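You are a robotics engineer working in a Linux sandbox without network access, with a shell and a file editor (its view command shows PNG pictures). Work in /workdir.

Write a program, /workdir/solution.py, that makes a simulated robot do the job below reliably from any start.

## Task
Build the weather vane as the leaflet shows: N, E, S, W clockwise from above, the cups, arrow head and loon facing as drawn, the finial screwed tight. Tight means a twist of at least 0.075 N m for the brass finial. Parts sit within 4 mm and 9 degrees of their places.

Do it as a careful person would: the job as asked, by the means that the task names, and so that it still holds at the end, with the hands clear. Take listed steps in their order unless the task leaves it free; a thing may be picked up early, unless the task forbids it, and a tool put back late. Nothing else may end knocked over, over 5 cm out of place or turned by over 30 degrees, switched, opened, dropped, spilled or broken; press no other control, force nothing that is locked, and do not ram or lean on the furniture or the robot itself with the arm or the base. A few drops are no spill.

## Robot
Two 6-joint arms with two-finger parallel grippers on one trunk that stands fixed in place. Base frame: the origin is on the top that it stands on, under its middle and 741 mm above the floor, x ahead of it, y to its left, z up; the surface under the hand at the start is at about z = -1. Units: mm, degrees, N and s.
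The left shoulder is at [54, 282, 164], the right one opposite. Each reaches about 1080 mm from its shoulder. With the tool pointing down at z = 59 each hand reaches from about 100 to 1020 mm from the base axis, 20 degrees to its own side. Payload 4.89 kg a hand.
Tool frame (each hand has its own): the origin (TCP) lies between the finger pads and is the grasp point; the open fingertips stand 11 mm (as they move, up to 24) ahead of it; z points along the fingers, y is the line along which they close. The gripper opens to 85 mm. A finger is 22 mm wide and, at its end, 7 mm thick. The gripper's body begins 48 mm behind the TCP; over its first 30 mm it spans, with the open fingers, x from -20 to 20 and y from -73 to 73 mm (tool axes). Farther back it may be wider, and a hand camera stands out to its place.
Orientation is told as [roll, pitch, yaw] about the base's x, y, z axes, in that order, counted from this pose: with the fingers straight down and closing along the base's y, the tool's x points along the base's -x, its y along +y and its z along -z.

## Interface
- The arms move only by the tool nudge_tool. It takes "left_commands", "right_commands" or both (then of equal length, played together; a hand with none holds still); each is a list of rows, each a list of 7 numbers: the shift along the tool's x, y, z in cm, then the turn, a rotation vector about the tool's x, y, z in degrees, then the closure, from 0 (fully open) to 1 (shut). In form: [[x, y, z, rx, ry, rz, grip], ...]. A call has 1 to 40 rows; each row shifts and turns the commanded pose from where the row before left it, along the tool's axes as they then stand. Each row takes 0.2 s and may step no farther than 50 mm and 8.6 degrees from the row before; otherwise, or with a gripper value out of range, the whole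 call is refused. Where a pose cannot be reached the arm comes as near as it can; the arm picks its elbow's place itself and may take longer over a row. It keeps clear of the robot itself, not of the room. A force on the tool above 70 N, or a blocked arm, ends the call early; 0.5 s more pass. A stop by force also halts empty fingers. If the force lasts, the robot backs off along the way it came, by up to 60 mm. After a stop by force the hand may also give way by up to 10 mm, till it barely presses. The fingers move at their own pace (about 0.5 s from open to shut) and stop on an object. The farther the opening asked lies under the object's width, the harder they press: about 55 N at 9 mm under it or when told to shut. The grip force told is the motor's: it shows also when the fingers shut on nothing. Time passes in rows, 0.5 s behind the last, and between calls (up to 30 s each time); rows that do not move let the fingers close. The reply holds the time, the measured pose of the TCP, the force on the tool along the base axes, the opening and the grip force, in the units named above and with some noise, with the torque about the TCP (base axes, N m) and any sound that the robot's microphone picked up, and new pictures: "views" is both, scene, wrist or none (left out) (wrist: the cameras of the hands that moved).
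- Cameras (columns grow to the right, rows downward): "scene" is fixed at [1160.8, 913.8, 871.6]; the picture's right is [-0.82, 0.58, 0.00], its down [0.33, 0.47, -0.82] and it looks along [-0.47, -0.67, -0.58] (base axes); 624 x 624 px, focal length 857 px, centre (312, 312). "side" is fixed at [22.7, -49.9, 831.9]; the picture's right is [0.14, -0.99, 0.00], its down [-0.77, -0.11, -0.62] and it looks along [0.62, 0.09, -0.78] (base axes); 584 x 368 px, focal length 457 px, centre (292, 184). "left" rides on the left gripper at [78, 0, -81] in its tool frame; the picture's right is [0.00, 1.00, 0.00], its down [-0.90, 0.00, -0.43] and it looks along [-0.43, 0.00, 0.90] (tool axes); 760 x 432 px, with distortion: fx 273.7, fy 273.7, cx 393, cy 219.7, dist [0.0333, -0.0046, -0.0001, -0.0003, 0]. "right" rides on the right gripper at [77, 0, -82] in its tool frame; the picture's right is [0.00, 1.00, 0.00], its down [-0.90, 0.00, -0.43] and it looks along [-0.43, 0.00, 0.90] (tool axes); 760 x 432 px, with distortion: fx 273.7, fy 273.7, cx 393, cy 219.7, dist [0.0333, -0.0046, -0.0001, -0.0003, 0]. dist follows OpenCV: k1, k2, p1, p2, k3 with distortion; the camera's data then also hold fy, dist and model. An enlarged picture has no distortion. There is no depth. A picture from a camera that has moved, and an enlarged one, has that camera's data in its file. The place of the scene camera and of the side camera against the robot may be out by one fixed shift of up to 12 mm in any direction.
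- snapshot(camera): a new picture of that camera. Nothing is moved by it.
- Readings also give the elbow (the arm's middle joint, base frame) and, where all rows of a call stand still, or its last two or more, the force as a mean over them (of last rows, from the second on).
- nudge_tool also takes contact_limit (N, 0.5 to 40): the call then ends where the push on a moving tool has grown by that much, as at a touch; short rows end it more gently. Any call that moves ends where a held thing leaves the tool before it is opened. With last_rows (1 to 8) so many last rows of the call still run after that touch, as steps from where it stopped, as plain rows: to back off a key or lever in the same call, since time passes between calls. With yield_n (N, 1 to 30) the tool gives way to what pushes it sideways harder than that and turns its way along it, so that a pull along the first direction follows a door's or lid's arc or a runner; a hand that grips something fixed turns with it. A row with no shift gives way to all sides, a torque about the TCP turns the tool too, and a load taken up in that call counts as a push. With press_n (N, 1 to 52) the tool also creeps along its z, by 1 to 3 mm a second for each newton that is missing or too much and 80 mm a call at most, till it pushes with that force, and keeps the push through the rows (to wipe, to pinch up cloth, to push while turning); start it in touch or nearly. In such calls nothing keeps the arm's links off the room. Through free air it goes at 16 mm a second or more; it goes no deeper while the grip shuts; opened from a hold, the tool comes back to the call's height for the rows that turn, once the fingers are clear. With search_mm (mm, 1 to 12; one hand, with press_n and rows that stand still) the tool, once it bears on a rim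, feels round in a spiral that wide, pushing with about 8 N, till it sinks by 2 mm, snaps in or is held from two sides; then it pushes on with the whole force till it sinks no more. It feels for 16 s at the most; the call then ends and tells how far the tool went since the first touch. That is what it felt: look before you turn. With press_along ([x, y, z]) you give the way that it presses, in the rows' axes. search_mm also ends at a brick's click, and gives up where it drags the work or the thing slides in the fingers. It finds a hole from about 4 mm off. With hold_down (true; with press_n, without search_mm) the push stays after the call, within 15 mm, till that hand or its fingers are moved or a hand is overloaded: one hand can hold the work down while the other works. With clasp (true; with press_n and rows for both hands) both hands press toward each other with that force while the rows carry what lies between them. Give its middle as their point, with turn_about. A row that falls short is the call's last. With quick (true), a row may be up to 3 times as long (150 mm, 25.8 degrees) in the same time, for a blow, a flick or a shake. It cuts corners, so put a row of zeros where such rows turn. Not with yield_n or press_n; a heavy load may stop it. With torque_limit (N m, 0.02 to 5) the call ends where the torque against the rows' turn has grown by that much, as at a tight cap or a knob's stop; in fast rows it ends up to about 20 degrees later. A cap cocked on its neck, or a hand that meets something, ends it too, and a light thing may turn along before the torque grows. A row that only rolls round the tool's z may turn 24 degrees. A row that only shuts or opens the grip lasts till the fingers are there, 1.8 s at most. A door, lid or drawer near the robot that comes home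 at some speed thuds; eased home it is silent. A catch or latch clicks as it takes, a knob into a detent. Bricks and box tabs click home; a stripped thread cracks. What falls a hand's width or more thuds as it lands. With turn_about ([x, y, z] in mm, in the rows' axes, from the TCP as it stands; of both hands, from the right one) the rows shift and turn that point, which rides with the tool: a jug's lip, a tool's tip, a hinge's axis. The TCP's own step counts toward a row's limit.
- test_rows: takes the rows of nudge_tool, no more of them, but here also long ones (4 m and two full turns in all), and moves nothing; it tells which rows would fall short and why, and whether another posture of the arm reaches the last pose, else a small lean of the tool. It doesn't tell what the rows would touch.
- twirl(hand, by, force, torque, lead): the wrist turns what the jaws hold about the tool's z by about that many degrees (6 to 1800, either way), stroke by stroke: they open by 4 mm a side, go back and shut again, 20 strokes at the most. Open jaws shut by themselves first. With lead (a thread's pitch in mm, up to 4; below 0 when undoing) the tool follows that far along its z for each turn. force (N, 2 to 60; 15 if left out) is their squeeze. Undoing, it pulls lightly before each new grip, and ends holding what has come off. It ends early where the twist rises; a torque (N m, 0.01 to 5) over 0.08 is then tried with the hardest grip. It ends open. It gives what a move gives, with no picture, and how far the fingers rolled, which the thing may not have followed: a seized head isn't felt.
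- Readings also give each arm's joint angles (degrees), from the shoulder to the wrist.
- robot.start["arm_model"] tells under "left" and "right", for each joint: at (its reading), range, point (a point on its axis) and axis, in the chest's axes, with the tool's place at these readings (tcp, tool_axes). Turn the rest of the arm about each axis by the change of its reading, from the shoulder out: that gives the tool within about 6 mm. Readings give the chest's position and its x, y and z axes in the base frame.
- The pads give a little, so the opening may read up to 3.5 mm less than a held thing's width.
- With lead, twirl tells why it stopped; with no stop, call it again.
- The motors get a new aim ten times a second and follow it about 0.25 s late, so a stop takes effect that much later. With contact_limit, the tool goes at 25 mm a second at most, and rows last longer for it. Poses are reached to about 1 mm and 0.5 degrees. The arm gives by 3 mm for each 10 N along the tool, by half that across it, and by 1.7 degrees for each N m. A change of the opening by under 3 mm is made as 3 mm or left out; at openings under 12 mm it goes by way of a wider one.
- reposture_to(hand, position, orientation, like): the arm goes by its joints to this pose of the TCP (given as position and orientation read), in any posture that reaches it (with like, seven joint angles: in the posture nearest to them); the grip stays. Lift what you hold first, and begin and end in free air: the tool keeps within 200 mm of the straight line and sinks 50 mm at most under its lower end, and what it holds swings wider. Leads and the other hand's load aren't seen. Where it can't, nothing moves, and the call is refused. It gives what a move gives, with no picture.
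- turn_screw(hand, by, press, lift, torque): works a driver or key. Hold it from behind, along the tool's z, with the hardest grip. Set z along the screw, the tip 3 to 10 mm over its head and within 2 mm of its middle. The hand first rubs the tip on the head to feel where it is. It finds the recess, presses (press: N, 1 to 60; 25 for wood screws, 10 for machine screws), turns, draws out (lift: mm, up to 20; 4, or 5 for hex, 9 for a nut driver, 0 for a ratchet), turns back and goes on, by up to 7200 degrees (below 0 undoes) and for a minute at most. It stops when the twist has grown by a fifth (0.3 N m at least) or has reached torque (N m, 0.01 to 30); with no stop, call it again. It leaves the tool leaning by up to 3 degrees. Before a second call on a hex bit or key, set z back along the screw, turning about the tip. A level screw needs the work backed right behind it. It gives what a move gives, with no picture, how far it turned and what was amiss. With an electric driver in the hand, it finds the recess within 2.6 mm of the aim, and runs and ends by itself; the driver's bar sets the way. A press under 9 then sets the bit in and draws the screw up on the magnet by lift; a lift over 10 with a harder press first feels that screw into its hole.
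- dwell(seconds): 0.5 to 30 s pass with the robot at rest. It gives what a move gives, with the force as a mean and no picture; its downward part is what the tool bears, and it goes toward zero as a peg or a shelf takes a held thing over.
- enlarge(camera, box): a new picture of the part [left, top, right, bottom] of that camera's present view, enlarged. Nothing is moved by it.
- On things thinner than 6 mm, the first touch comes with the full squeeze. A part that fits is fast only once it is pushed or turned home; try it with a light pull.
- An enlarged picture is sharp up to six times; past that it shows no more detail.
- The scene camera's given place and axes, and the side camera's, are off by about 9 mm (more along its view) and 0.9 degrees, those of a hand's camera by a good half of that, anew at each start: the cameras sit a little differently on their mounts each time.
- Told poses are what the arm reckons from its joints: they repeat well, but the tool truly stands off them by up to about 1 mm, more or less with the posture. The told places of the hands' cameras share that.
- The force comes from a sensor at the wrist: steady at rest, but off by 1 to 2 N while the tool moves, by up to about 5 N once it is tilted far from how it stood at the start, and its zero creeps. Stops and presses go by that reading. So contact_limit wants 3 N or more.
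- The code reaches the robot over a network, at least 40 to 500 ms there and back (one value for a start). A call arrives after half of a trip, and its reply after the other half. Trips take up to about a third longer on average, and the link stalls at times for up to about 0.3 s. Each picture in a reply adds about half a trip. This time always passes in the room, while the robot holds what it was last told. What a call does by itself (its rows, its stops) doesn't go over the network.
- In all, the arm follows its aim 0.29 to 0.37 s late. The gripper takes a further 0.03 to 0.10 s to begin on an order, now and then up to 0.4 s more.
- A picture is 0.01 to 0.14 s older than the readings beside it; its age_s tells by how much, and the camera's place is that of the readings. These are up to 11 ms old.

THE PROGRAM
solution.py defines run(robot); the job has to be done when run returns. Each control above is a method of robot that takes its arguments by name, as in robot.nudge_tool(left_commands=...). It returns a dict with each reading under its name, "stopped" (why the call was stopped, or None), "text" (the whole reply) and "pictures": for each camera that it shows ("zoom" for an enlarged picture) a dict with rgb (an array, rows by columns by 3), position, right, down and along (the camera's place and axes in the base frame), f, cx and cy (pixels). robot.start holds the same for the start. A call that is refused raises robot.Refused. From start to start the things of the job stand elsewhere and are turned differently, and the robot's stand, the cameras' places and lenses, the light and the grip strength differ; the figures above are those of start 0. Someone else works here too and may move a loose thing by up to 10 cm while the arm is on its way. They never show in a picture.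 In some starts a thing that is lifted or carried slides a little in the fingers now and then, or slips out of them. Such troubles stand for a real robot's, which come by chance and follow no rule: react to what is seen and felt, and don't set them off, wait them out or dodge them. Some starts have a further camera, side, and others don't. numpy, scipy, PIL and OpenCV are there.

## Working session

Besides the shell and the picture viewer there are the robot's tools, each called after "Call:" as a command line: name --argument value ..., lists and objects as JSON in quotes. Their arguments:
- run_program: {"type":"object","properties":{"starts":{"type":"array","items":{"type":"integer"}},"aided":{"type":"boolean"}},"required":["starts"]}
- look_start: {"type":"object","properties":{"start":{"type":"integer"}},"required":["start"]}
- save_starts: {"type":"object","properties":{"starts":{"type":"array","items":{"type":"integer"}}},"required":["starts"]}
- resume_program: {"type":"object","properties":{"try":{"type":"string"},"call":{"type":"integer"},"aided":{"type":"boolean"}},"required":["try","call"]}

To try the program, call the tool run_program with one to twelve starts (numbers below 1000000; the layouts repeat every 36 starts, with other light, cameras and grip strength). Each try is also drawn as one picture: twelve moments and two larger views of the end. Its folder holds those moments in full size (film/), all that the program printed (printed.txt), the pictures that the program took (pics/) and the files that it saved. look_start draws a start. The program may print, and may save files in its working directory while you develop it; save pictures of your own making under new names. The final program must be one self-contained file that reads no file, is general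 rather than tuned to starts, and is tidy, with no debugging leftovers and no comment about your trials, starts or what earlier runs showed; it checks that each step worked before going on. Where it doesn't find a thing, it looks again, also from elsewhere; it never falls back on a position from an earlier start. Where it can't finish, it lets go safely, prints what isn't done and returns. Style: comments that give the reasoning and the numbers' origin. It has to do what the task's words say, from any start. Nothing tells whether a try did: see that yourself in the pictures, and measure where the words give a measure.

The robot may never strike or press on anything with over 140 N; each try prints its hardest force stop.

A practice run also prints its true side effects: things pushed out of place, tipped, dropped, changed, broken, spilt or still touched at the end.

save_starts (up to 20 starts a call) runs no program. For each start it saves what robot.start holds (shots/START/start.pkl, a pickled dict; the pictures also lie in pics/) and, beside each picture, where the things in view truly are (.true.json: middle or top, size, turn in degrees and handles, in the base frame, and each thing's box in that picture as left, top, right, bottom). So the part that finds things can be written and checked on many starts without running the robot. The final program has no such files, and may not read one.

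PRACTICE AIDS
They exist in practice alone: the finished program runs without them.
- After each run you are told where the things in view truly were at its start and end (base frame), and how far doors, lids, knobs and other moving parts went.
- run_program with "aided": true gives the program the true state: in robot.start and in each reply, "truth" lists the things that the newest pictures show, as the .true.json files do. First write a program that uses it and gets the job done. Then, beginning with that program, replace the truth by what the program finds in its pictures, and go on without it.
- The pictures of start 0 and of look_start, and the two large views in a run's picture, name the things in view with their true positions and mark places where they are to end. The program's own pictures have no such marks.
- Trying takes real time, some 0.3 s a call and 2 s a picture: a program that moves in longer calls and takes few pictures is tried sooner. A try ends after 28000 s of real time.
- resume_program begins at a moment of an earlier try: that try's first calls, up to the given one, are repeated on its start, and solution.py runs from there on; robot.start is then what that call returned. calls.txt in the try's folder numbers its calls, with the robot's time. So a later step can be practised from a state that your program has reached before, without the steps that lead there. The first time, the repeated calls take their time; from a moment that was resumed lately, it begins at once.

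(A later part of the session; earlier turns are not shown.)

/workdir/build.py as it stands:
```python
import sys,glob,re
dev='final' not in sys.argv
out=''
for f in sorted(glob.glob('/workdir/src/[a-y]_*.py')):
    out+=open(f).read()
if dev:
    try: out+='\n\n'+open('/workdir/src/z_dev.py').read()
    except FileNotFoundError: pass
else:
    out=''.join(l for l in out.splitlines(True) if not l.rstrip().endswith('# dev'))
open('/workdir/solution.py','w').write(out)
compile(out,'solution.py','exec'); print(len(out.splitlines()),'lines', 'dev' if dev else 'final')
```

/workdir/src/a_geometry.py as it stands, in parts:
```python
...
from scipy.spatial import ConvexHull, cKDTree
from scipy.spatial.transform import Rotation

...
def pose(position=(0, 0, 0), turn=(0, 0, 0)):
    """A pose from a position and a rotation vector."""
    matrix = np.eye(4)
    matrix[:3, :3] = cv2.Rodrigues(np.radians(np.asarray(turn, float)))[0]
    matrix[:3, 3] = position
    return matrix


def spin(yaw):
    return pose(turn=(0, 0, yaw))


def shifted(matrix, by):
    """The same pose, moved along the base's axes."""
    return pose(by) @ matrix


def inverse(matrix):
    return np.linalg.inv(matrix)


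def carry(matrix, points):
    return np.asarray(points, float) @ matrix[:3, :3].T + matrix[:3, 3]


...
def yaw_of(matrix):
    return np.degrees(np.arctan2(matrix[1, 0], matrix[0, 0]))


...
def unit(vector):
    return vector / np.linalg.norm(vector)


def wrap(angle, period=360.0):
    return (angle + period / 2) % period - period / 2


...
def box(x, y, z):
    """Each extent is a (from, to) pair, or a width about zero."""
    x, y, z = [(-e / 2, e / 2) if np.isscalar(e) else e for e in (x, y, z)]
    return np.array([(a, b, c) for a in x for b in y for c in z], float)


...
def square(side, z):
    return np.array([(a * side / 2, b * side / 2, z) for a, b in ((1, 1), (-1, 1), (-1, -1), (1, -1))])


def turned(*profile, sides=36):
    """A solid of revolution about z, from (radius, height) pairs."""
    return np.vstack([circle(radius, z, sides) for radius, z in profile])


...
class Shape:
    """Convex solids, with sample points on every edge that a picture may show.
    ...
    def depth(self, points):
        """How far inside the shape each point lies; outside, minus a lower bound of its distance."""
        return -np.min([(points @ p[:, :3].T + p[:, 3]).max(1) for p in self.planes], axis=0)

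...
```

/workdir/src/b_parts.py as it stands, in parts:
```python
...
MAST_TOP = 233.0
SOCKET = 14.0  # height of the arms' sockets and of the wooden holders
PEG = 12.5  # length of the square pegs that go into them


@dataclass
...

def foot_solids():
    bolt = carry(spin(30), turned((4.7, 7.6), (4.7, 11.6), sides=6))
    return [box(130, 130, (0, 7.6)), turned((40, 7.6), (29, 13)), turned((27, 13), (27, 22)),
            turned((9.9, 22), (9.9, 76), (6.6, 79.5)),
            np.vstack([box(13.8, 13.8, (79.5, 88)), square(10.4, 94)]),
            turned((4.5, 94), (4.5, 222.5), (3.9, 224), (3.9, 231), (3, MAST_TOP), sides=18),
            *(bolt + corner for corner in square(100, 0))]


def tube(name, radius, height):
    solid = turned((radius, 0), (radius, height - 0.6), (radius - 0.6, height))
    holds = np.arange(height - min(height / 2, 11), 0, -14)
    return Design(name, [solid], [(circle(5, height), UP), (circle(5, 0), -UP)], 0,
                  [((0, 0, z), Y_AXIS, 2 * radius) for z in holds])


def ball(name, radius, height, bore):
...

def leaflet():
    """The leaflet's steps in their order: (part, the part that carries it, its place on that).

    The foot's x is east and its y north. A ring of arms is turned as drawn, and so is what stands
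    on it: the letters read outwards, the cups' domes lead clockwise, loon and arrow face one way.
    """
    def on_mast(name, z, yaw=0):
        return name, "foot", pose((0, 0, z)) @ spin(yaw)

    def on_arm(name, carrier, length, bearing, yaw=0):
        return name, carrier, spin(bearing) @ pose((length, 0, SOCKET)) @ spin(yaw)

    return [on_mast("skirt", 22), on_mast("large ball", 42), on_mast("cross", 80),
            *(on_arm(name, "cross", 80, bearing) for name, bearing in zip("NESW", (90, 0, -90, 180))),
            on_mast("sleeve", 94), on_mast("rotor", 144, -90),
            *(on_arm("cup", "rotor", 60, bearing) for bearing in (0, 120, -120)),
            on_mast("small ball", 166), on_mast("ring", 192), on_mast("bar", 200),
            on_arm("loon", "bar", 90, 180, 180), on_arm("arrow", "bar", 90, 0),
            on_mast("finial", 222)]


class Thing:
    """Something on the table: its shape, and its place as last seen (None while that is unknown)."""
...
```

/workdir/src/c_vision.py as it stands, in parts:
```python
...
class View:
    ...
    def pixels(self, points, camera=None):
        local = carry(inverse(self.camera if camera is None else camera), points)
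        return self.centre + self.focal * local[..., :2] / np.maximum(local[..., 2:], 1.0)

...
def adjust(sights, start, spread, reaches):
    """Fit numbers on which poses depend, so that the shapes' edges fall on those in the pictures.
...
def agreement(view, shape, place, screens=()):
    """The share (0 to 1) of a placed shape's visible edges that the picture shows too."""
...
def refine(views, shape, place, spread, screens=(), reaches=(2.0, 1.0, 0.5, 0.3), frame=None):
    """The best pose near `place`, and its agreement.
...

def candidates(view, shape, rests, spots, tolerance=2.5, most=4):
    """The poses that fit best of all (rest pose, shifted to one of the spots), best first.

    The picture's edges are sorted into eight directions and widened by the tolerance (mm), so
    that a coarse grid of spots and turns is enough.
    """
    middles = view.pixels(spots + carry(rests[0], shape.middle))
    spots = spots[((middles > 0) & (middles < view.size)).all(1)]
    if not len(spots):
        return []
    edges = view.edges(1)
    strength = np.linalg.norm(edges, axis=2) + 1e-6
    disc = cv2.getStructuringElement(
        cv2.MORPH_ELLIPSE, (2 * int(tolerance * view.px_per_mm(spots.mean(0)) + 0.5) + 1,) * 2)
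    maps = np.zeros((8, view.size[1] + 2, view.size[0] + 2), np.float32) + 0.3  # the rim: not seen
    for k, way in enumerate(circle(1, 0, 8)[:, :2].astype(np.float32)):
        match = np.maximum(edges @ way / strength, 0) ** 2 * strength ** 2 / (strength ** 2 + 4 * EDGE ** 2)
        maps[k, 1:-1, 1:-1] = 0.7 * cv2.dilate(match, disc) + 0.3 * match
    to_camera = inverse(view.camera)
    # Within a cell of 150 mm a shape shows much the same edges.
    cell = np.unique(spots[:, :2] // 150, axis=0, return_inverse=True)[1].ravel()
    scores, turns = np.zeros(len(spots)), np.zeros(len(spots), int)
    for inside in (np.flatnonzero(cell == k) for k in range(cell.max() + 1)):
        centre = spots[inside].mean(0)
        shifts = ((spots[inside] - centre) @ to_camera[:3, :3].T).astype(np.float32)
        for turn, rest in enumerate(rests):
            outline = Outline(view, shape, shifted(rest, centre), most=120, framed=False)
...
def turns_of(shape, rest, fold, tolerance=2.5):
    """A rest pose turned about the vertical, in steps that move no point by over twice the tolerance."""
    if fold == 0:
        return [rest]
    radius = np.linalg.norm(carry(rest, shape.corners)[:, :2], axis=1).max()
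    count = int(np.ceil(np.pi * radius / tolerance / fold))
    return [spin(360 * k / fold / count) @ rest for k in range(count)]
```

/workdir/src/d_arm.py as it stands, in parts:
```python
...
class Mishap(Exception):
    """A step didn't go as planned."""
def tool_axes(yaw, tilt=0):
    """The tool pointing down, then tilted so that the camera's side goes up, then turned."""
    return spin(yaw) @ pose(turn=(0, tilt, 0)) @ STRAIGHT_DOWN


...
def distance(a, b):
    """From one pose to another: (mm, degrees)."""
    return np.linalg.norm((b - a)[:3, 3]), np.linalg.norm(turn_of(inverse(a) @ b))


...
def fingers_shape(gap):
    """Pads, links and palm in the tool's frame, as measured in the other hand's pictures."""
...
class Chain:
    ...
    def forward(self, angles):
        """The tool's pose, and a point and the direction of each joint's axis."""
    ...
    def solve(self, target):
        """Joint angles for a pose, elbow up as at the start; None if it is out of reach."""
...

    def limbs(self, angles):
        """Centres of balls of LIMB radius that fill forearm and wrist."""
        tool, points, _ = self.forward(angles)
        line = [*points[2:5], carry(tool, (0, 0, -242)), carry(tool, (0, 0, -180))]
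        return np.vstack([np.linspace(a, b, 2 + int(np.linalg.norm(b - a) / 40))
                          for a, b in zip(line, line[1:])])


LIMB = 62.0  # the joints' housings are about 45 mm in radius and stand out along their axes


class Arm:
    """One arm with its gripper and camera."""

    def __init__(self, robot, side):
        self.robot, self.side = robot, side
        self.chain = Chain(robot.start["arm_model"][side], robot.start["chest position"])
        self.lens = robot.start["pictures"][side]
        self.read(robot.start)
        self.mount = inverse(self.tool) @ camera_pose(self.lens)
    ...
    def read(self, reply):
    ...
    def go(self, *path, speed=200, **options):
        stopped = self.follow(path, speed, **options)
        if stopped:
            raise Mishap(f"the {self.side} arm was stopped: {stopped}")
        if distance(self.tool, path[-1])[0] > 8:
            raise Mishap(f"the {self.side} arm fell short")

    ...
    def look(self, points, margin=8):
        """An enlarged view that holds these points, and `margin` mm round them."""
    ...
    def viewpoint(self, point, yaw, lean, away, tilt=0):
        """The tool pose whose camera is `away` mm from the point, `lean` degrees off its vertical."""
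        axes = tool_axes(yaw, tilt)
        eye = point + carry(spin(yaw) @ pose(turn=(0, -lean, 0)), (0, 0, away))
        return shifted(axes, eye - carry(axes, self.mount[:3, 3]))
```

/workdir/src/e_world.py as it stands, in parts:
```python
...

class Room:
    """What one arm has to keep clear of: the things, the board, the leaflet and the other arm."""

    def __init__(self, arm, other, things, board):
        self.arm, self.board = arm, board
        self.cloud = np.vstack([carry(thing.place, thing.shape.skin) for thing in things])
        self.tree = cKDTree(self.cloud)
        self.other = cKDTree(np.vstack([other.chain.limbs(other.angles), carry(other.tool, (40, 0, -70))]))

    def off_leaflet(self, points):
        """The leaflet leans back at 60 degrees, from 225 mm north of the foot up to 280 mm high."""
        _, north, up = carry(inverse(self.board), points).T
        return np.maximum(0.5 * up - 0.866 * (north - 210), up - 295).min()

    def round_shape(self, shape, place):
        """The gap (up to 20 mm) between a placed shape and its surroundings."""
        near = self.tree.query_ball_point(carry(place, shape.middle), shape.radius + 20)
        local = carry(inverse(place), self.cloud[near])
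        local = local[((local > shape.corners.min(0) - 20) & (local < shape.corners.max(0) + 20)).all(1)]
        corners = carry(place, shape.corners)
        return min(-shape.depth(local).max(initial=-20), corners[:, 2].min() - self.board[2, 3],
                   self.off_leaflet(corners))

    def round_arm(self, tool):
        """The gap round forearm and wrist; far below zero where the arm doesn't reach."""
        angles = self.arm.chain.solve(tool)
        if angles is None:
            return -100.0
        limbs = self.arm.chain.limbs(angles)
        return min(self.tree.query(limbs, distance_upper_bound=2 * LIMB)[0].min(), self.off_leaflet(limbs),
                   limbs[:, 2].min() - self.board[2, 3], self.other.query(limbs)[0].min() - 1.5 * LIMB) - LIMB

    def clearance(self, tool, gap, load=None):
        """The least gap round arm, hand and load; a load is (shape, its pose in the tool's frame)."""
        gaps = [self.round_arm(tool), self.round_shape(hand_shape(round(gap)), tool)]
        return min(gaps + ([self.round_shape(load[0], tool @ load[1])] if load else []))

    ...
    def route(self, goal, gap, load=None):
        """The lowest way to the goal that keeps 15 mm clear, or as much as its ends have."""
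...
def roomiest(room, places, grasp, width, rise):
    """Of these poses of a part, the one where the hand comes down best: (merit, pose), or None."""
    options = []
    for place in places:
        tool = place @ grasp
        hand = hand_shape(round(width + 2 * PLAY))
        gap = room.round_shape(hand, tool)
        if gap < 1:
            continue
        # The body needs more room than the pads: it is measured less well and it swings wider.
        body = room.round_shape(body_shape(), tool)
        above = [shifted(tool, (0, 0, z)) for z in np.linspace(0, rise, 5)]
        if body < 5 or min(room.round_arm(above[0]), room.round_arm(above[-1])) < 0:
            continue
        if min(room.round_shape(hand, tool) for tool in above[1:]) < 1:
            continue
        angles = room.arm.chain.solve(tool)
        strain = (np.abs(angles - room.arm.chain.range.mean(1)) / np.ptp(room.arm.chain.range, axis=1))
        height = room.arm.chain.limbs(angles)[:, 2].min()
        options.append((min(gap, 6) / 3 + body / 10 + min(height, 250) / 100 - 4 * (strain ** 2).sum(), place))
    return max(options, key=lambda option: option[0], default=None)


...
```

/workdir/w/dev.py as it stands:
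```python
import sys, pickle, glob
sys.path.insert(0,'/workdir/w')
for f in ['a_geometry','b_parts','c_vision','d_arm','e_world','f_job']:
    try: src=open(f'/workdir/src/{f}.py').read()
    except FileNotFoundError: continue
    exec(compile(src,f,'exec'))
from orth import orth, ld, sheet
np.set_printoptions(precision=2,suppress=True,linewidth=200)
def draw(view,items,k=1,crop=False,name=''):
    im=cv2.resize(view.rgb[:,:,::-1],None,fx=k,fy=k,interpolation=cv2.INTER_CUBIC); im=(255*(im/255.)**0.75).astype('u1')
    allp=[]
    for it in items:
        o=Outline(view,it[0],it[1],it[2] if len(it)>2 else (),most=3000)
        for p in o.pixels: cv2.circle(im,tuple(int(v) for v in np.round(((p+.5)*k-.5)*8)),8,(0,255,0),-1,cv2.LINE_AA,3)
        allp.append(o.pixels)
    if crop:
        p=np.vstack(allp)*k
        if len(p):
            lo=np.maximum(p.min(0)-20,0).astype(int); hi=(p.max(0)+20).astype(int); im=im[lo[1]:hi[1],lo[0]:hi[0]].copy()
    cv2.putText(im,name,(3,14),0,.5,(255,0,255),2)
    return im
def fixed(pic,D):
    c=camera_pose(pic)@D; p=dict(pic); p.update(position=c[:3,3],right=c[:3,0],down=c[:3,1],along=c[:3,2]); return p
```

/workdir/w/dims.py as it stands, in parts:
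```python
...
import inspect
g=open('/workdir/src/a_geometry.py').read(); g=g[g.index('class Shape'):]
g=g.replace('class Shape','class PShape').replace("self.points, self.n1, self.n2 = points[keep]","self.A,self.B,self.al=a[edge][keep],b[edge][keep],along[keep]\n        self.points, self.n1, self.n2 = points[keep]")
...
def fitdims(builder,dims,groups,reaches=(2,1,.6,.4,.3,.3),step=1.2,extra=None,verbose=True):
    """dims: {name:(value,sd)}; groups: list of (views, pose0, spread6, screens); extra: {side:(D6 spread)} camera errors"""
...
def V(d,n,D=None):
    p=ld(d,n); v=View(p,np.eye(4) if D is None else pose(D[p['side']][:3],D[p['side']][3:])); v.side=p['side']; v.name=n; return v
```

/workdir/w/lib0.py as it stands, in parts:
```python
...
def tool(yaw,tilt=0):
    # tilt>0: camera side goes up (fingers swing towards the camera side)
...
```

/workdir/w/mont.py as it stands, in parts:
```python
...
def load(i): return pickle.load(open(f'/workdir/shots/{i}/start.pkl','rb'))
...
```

View /workdir/w/o.png

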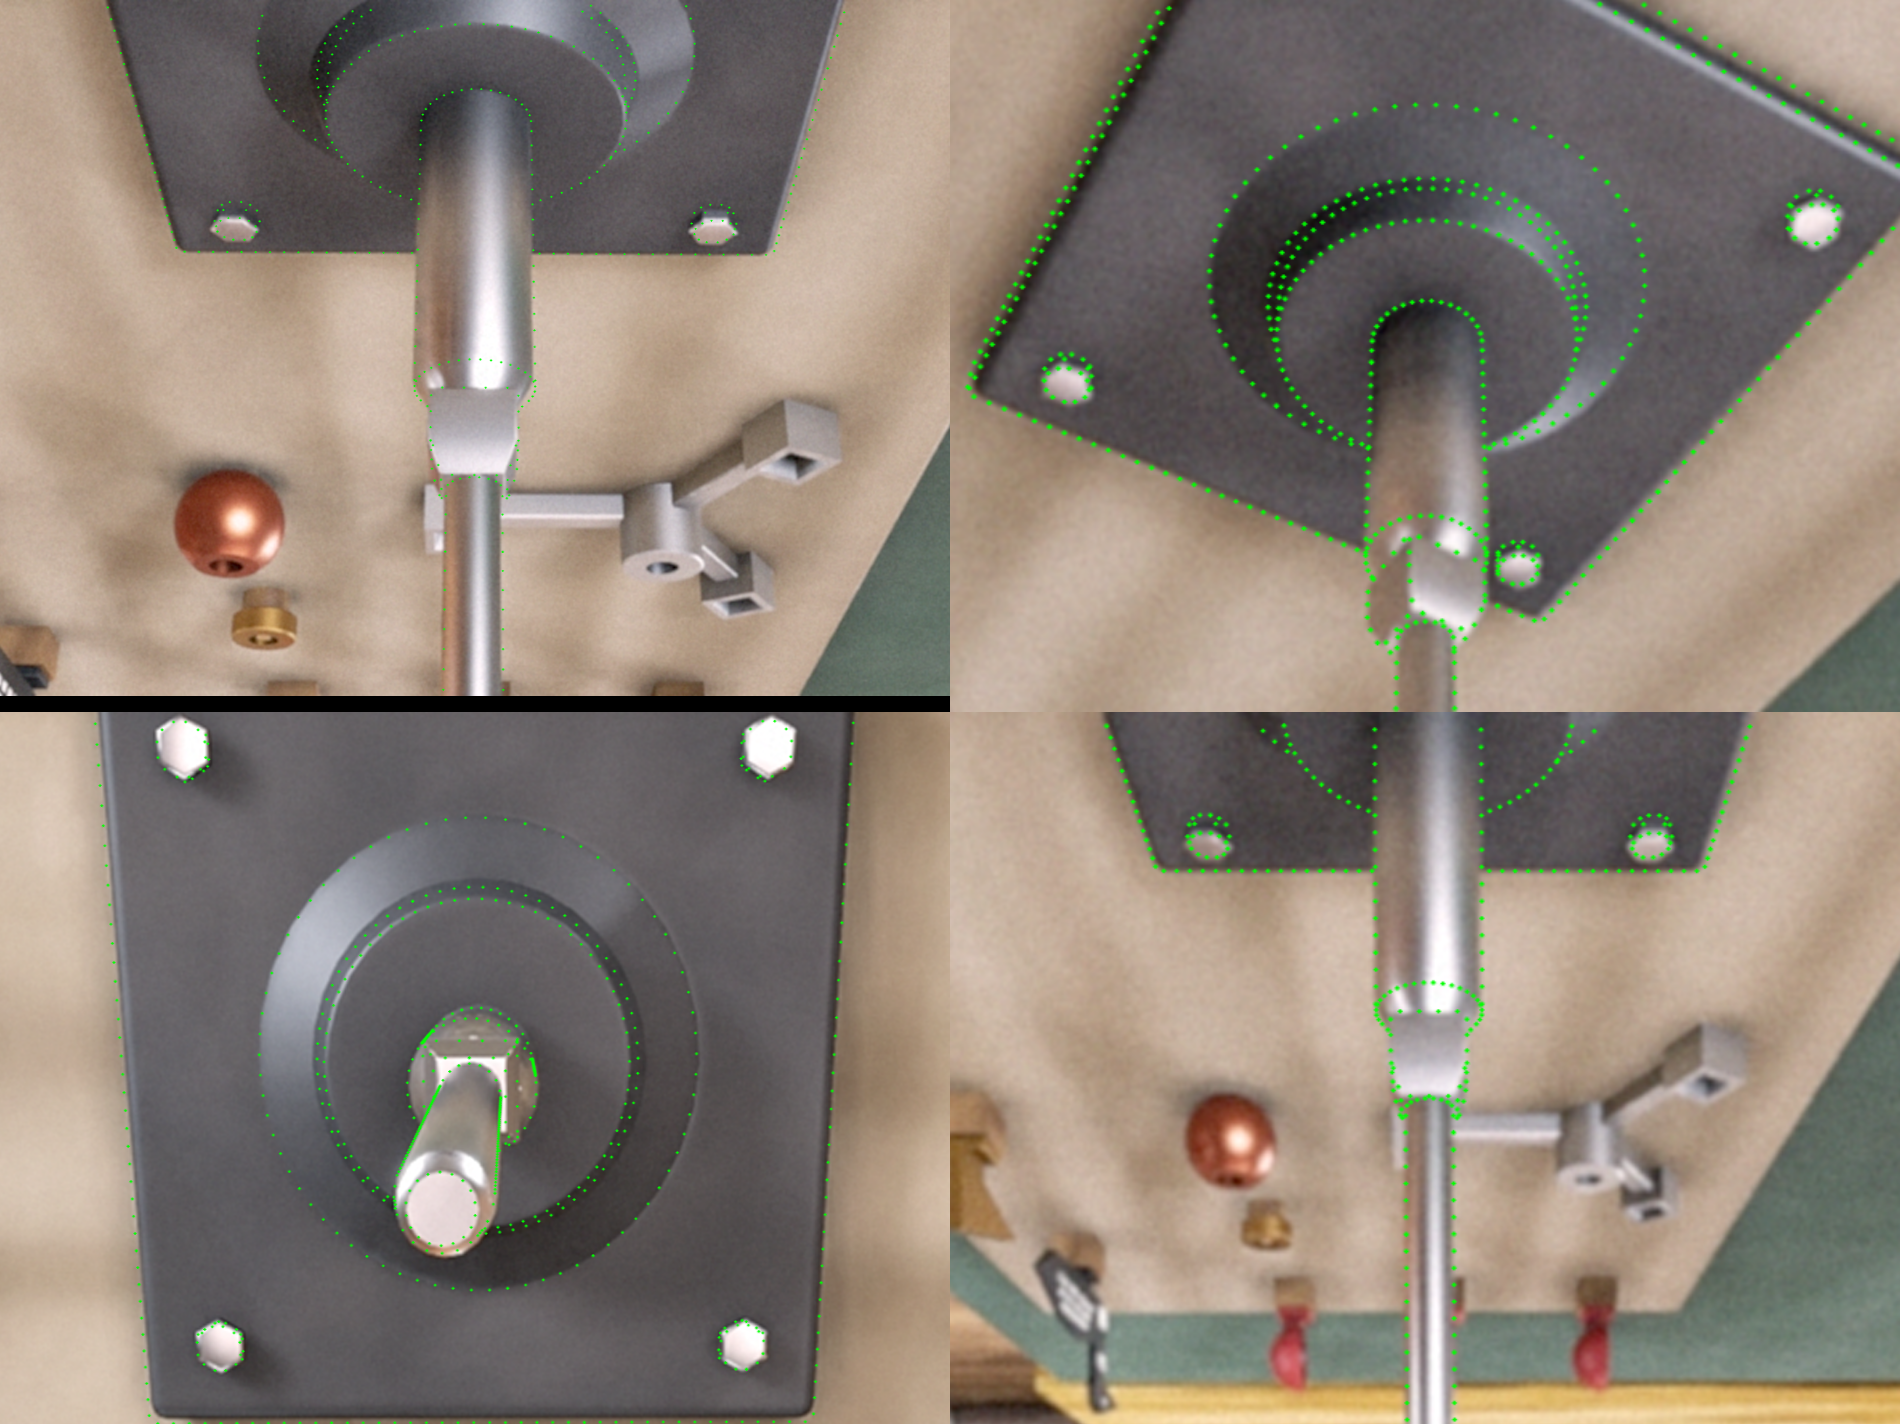

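```bash
cd /workdir/w && cat > m10.py <<'EOF'
from dims import *
D=pickle.load(open('D18.pkl','rb')); S=.961
def foot(b,b0,h,br,bh,r1,r2,z2,r3,z3,rp,zp,sq,zs,s2,rr,zr,rt,rt2,top):
    bolt=carry(spin(30),turned((br,h),(br,h+bh),sides=6))
    so=[np.vstack([square(130-2*b0,0),square(130,b0),square(130,h-b),square(130-2*b,h)]),turned((r1,h+.001),(r2,z2)),turned((r2+.001,z2),(r3,z3)),
        turned((rp,z3+.001),(rp,zp),(6.6,79.5)),np.vstack([box(sq,sq,(79.501,zs)),square(s2,94)]),
        turned((rr,94.001),(rr,zr),(rt,zr+1.5),(rt+.001,top-2),(rt2,top),sides=18),*(bolt+c for c in square(100,0))]
    return [s*S for s in so],[]
dm=dict(b=(1,.5),b0=(1,.5),h=(8,.3),br=(5,1),bh=(3.5,1),r1=(40,1),r2=(29,1),z2=(15,1.5),r3=(27,1),z3=(22,.3),rp=(9.8,.5),zp=(76,1),sq=(13.6,.5),zs=(88,1),s2=(10.4,.5),rr=(4.5,.3),zr=(222.5,1),rt=(3.9,.3),rt2=(3,.3),top=(233,.2))
d='007_start18'
VR=[V(d,f'rcal{i}',D) for i in range(5)]+[V('006_start18',n,D) for n in ['mast_tip','mast_all','mast_low']]; VL=[V(d,f'lcal{i}',D) for i in range(5)]+[V('005_start18',n,D) for n in ['top_mast','top_foot']]
for v in VR+VL: v.told=v.camera.copy()
T=pose([501.6,61,5.2],[0,0,89.75]); sp=[1,1,1,.02,.02,1]
sh,P,D2=fitdims(foot,dm,[(VR,T,sp,()),(VL,T,sp,())],reaches=(2,1.5,1,.7,.5,.4,.3),step=2,extra=['right','left']); print(D2)
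EOF
python3 m10.py; python3 -c "
import json
print(json.load(open('../shots/18/pics/000_scene.true.json'))['things'][0])"
```

```text
b=0.07(0.04)  b0=2.09(0.27)  h=7.34(0.14)  br=4.80(0.05)  bh=4.69(0.18)  r1=40.20(0.04)  r2=30.01(0.04)  z2=14.09(0.24)  r3=27.04(0.05)  z3=21.90(0.17)  rp=9.90(0.04)  zp=75.09(0.47)  sq=13.84(0.12)  zs=88.38(0.63)  s2=10.40(0.16)  rr=4.49(0.02)  zr=222.50(0.94)  rt=4.17(0.05)  rt2=3.05(0.05)  top=233.07(0.15)
   pose [501.8   60.95   5.18] [ 0.01  0.01 89.75] [0.83, 0.83, 0.83, 0.88, 0.66, 0.0, 0.84, 0.82] [[0.1, 0.08, 0.02], [0.11, 0.03, 0.04], [0.02, 0.04, 0.05], [0.01, -0.22, 0.11], [-0.04, 0.3, -0.1], [-0.17, 0.02, -0.1], [0.02, -0.08, -0.01], [-0.06, -0.15, -0.01]]
   pose [501.31  61.13   4.77] [ 0.07  0.05 89.71] [0.87, 0.86, 0.86, 0.87, 0.72, 0.88, 0.86] [[-0.01, 0.0, 0.0], [0.09, -0.1, -0.04], [-0.08, 0.38, -0.17], [0.02, 0.07, -0.08], [-0.27, -0.25, -0.09], [0.16, 0.03, 0.25], [0.1, -0.15, 0.13]]
{'right': array([-0.02, -0.29, -0.18, -0.03,  0.01, -0.  ]), 'left': array([ 0.06, -0.24, -0.21, -0.03, -0.01,  0.01])}
{'name': 'weather vane foot', 'centre': [502.0, 61.0, 117.0], 'size': [125.0, 125.0, 224.0], 'yaw': 90.0, 'tilt': 0, 'foot_top_z': [5.0, 229.0], 'box': [322, 232, 427, 370]}
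```

```bash
cd /workdir && python3 - <<'EOF'
p='/workdir/src/b_parts.py'
s=open(p).read()
a=s.index("def foot_solids"); b=s.index("def tube(")
s=s[:a]+'''def foot_solids():
    bolt = carry(spin(30), turned((4.8, 7.4), (4.8, 12), sides=6))
    return [np.vstack([square(126, 0), box(130, 130, (2, 7.4))]),
            turned((40.2, 7.4), (30, 14)), turned((30, 14), (27, 22)),
            turned((9.9, 22), (9.9, 75), (6.6, 79.5)),
            np.vstack([box(13.8, 13.8, (79.5, 88)), square(10.4, 94)]),
            turned((4.5, 94), (4.5, 222.5), (4.1, 224), (4.1, 231), (3, MAST_TOP), sides=18),
            *(bolt + corner for corner in square(100, 0))]


def leaflet_solids():
    """A card that leans back by 30 degrees from its lower edge, and the flap that it stands on."""
    return [carry(LEAN, box(436, (0, 2), (0, CARD))), box(436, (2, 150), (0, 2))]


'''+s[b:]
s=s.replace("PEG = 12.5  # length of the square pegs that go into them\n","PEG = 12.5  # length of the square pegs that go into them\nCARD, LEAN = 312.0, pose(turn=(-30, 0, 0))  # the leaflet's height and slant\n")
s=s.replace("def leaflet():","def steps():")
open(p,'w').write(s)

p='/workdir/src/d_arm.py'
s=open(p).read()
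a=s.index("    def limbs("); b=s.index("class Arm:")
s=s[:a]+'''    def limbs(self, angles):
        """Balls that fill the arm from shoulder to wrist, as rows of (x, y, z, radius)."""
        tool, (base, shoulder, elbow, wrist, knuckle, _), _ = self.forward(angles)
        aside = unit((shoulder - base) * (1, 1, 0))  # the upper arm stands off to this side
        links = [(shoulder - 100 * aside, shoulder + 20 * aside, 62), (shoulder, elbow + 131 * aside, 52),
                 (elbow, elbow + 131 * aside, 62), (elbow, wrist, 45), (wrist, knuckle, 60),
                 (knuckle, carry(tool, (0, 0, -242)), 60), (*carry(tool, [(0, 0, -242), (0, 0, -150)]), 48)]
        return np.vstack([np.linspace((*a, radius), (*b, radius), 2 + int(np.linalg.norm(b - a) / 30))
                          for a, b, radius in links])


'''+s[b:]
open(p,'w').write(s)

p='/workdir/src/e_world.py'
s=open(p).read()
a=s.index("class Room"); b=s.index("    def clearance(")
s=s[:a]+'''class Room:
    """What one arm has to keep clear of: the things, the board and the other arm."""

    def __init__(self, arm, other, things, level):
        self.arm, self.level = arm, level
        self.cloud = np.vstack([carry(thing.place, thing.shape.skin) for thing in things])
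        self.tree = cKDTree(self.cloud)
        self.other = np.vstack([other.chain.limbs(other.angles), (*carry(other.tool, (20, 0, -60)), 90)])

    def round_shape(self, shape, place):
        """The gap (up to 20 mm) between a placed shape and its surroundings."""
        near = self.tree.query_ball_point(carry(place, shape.middle), shape.radius + 20)
        local = carry(inverse(place), self.cloud[near])
        local = local[((local > shape.corners.min(0) - 20) & (local < shape.corners.max(0) + 20)).all(1)]
        return min(-shape.depth(local).max(initial=-20), carry(place, shape.corners)[:, 2].min() - self.level)

    def round_arm(self, tool):
        """The gap (up to 40 mm) round the arm's links; far below zero where the arm doesn't reach."""
        angles = self.arm.chain.solve(tool)
        if angles is None:
            return -100.0
        limbs = self.arm.chain.limbs(angles)
        centres, radii = limbs[:, :3], limbs[:, 3]
        to_things = self.tree.query(centres, distance_upper_bound=105)[0]
        # The robot itself holds its arms a hand's width apart, and would fall short there.
        to_other = (cdist(centres, self.other[:, :3]) - self.other[:, 3] - 30).min(1)
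        return min(40, (np.min([to_things, to_other, centres[:, 2] - self.level], axis=0) - radii).min())

'''+s[b:]
s=s.replace("        height = room.arm.chain.limbs(angles)[:, 2].min()\n","        height = room.arm.chain.forward(angles)[1][3:, 2].min()\n")
open(p,'w').write(s)

p='/workdir/src/a_geometry.py'
s=open(p).read()
s=s.replace("from scipy.spatial.transform","from scipy.spatial.distance import cdist\nfrom scipy.spatial.transform")
open(p,'w').write(s)

p='/workdir/src/c_vision.py'
s=open(p).read()
s=s.replace("def candidates(view, shape, rests, spots, tolerance=2.5, most=4):","def candidates(view, shape, rests, spots, known=(), tolerance=2.5, most=3):")
s=s.replace('''    that a coarse grid of spots and turns is enough.
''','''    that a coarse grid of spots and turns is enough. What belongs to the `known` (shape, pose)
    pairs, or lies outside the picture, counts as a poor match.
''')
s=s.replace('''    maps = np.zeros((8, view.size[1] + 2, view.size[0] + 2), np.float32) + 0.3  # the rim: not seen
''','''    taken = np.zeros(strength.shape, np.uint8)
    for other, where in known:
        for solid in other.solids:
            corners = np.clip(view.pixels(carry(where, solid)), -1e4, 1e4).astype(np.int32)
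            cv2.fillConvexPoly(taken, cv2.convexHull(corners), 1)
    taken = cv2.dilate(taken, disc) > 0
    maps = np.full((8, view.size[1] + 2, view.size[0] + 2), 0.3, np.float32)
''')
s=s.replace('''        maps[k, 1:-1, 1:-1] = 0.7 * cv2.dilate(match, disc) + 0.3 * match
''','''        match[taken] = 0
        maps[k, 1:-1, 1:-1] = np.maximum(0.7 * cv2.dilate(match, disc) + 0.3 * match, 0.3 * taken)
''')
open(p,'w').write(s)
EOF
cat > src/f_job.py <<'EOF'


# ------------------------------------------------------------------------------------------------
# Finding things
# ------------------------------------------------------------------------------------------------

SURE = 0.65  # right poses agree with the picture by 0.75 or more, wrong ones by under 0.55
ON_LEVEL = (3, 3, 0.1, 0.02, 0.02, 6)  # how a thing that stands on the board may be off
BOARD = 5.0  # the board's thickness


def grid(frame, x, y, step):
    """Points in a frame's level plane; x and y are (from, to)."""
    return carry(frame, [(a, b, 0) for a in np.arange(*x, step) for b in np.arange(*y, step)])


def placed(things):
    return [(thing.shape, thing.place) for thing in things]


class Bench:
    """The two arms, and what they know of the table."""

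    def __init__(self, robot):
        self.robot = robot
        self.arms = self.right, self.left = Arm(robot, "right"), Arm(robot, "left")
        self.scale = 0.96  # the middle of the kit's range, till the foot is measured
        self.foot = Thing("foot", Shape(foot_solids(), scale=self.scale, step=2))
        self.leaflet = Thing("leaflet", Shape(leaflet_solids(), scale=self.scale, step=6))
        self.board = None  # the foot's pose as first seen, which gives the board's level and sides
        self.parts = []

    def things(self, without=()):
        stands = [part.stand for part in self.parts if part.stand]
        return [thing for thing in (self.foot, self.leaflet, *self.parts, *stands)
                if thing.place is not None and thing not in without]

    def other(self, arm):
        return self.left if arm is self.right else self.right

    def room(self, arm, without=()):
        return Room(arm, self.other(arm), self.things(without), self.board[2, 3])

    def screens(self, arm, thing, place=None):
        """What may hide a thing from this arm's camera: the fingers and the things near the ray."""
        eye = (arm.tool @ arm.mount)[:3, 3]
        ray = np.linspace(eye, carry(thing.place if place is None else place, thing.shape.middle), 30)
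        near = [other for other in self.things([thing])
                if cdist(ray, [carry(other.place, other.shape.middle)]).min()
                < other.shape.radius + thing.shape.radius]
        return placed(near) + [(fingers_shape(round(arm.gap)), arm.tool)]

    def parking(self, arm):
        """High up, with the shoulder swung back from the leaflet."""
        return shifted(tool_axes(0), (330, 230 if arm is self.left else -230, 600))

    def park(self, arm):
        if distance(arm.tool, self.parking(arm))[0] > 10:
            arm.go(*self.room(arm).route(self.parking(arm), arm.gap), speed=240)

    def travel(self, arm, goal, without=(), load=None):
        self.park(self.other(arm))
        arm.go(*self.room(arm, without).route(goal, max(arm.gap, arm.opening), load), speed=150 if load else 240)

    def travel_to_any(self, goals):
        """Bring an arm to the first of these (arm, pose) pairs that has room, and tell which arm."""
        for arm, goal in goals:
            self.park(self.other(arm))
            if self.room(arm).clearance(goal, arm.gap) >= 12:
                self.travel(arm, goal)
                return arm
        raise Mishap("there is no room to look from")

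    def find_foot(self):
        """Look over the table from high up, where nothing on it can be in the way."""
        for arm in self.arms:
            arm.go(shifted(arm.tool, (0, 0, 450 - arm.tool[2, 3])), self.parking(arm), speed=240)
        arm, shape = self.right, self.foot.shape
        for x, y in ((500, 0), (500, -200), (650, 0), (650, -200)):
            area = pose((x, y, 4))
            arm.go(arm.viewpoint(area[:3, 3], 0, 15, 500), speed=240)
            for east in (0, 250, -250):
                view = arm.look(grid(area, (-170, 171), (east - 260, east + 261), 20))
                spots = grid(area, (-130, 130), (east - 220, east + 220), 4)
                for _, place in candidates(view, shape, turns_of(shape, np.eye(4), 4, 4), spots, tolerance=4):
                    place, _ = refine([view], shape, place, (8, 8, 8, 0.5, 0.5, 6), reaches=(6, 4, 3, 2))
                    close = arm.look(carry(place, shape.corners))
                    # The camera isn't calibrated yet, so this fit is left free to tilt and rise.
                    if refine([close], shape, place, (9, 9, 25, 1.5, 1.5, 3),
                              reaches=(6, 4, 3, 2, 1, 0.5))[1] > SURE:
                        # Of the plate's four sides, the one towards the robot and the leaflet is north.
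                        self.board = self.foot.place = pose(place[:3, 3]) @ spin(90 + wrap(yaw_of(place) - 90, 90))
                        return
        raise Mishap("the foot is not to be seen")

    def find_leaflet(self):
        """Look back at the leaflet from over the foot, with the fingers out of the picture's way."""
        arm, shape = self.right, self.leaflet.shape
        table = shifted(self.board, (0, 0, -BOARD))
        views = []
        for y, yaw in ((-40, -5), (-160, -25), (60, 10)):
            self.travel(arm, shifted(tool_axes(yaw, 62), (500, y, 400)))
            views.append(arm.look(carry(table, box(700, (150, 420), (0, 290)))))
            turns = [spin(yaw_of(table) + turn) for turn in range(-24, 25, 2)]
            found = candidates(views[-1], shape, turns, grid(table, (-280, 280), (130, 330), 6), tolerance=8, most=6)
            fits = [refine(views, shape, place, (15, 15, 8, 1.5, 1, 3), reaches=(15, 10, 6, 4, 2))
                    for _, place in found]
            print("leaflet", [(round(s, 2), p[:3, 3].round().tolist()) for p, s in fits])  # dev
            place, score = max(fits, key=lambda fit: fit[1])
            if len(views) > 1 and score > 0.5:
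                self.leaflet.place = place
                break  # dev
        return views

    def calibrate(self, arm):
        """See the bare foot from five sides: only the camera's true mounting fits all the views.

        The first arm to do so also measures the foot's place and the kit's size.
        """
        first = arm is self.right
        outline = carry(self.foot.place, self.foot.shape.corners)
        middle = carry(self.foot.place, (0, 0, 100))
        shape, sights = Shape(foot_solids(), step=2), []
        for yaw, lean, tilt in ((0, 10, 0), (90, 25, 0), (120, 45, -25), (-60, 25, 0), (-90, 8, 50)):
            self.travel_to_any((arm, arm.viewpoint(middle, (yaw + turn) * (1 if first else -1), lean, away, tilt))
                               for away in (330, 400) for turn in (0, 25, -25, 50, -50))
            view = arm.look(outline, margin=12)

            def poses(numbers, view=view):
                place = pose(numbers[:3]) @ spin(numbers[3]) @ np.diag([*[numbers[4]] * 3, 1])
                return place, view.told @ pose(numbers[5:8], numbers[8:])

            sights.append((view, shape, [(fingers_shape(round(arm.gap)), arm.tool)], poses))
        start = [*self.foot.place[:3, 3], yaw_of(self.foot.place), self.scale, *[0] * 6]
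        spread = [*((10, 10, 10, 2, 0.04) if first else (0.3, 0.3, 0.3, 0.2, 0.001)), 6, 6, 6, 0.6, 0.6, 0.6]
        numbers = adjust(sights, start, spread, (12, 10, 8, 6, 4, 3, 2, 1.5, 1, 0.7, 0.5))
        scores = []
        for view, _, screens, poses in sights:
            place, view.camera = poses(numbers)
            scores.append(agreement(view, shape, place, screens))
        print("cal", np.round(scores, 2), numbers.round(3).tolist())  # dev
        if np.mean(scores) < SURE:
            raise Mishap(f"the {arm.side} camera's views of the foot don't agree")
        arm.mounting_error = pose(numbers[5:8], numbers[8:])
        if first:
            self.scale = numbers[4]
            self.board = pose(numbers[:3]) @ spin(numbers[3])
            self.foot = Thing("foot", Shape(foot_solids(), scale=self.scale, step=2), self.board)

    def run(self):
        self.find_foot()
        views = self.find_leaflet()
        self.calibrate(self.right)
        import pickle  # dev
        for v in views: v.camera = v.told @ self.right.mounting_error  # dev
        pickle.dump(([v.__dict__ for v in views], self.board, self.scale), open("leaf.pkl", "wb"))  # dev
        self.park(self.right)


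def run(robot):
    Bench(robot).run()
EOF
python3 build.py
```

```text
1068 lines dev
```

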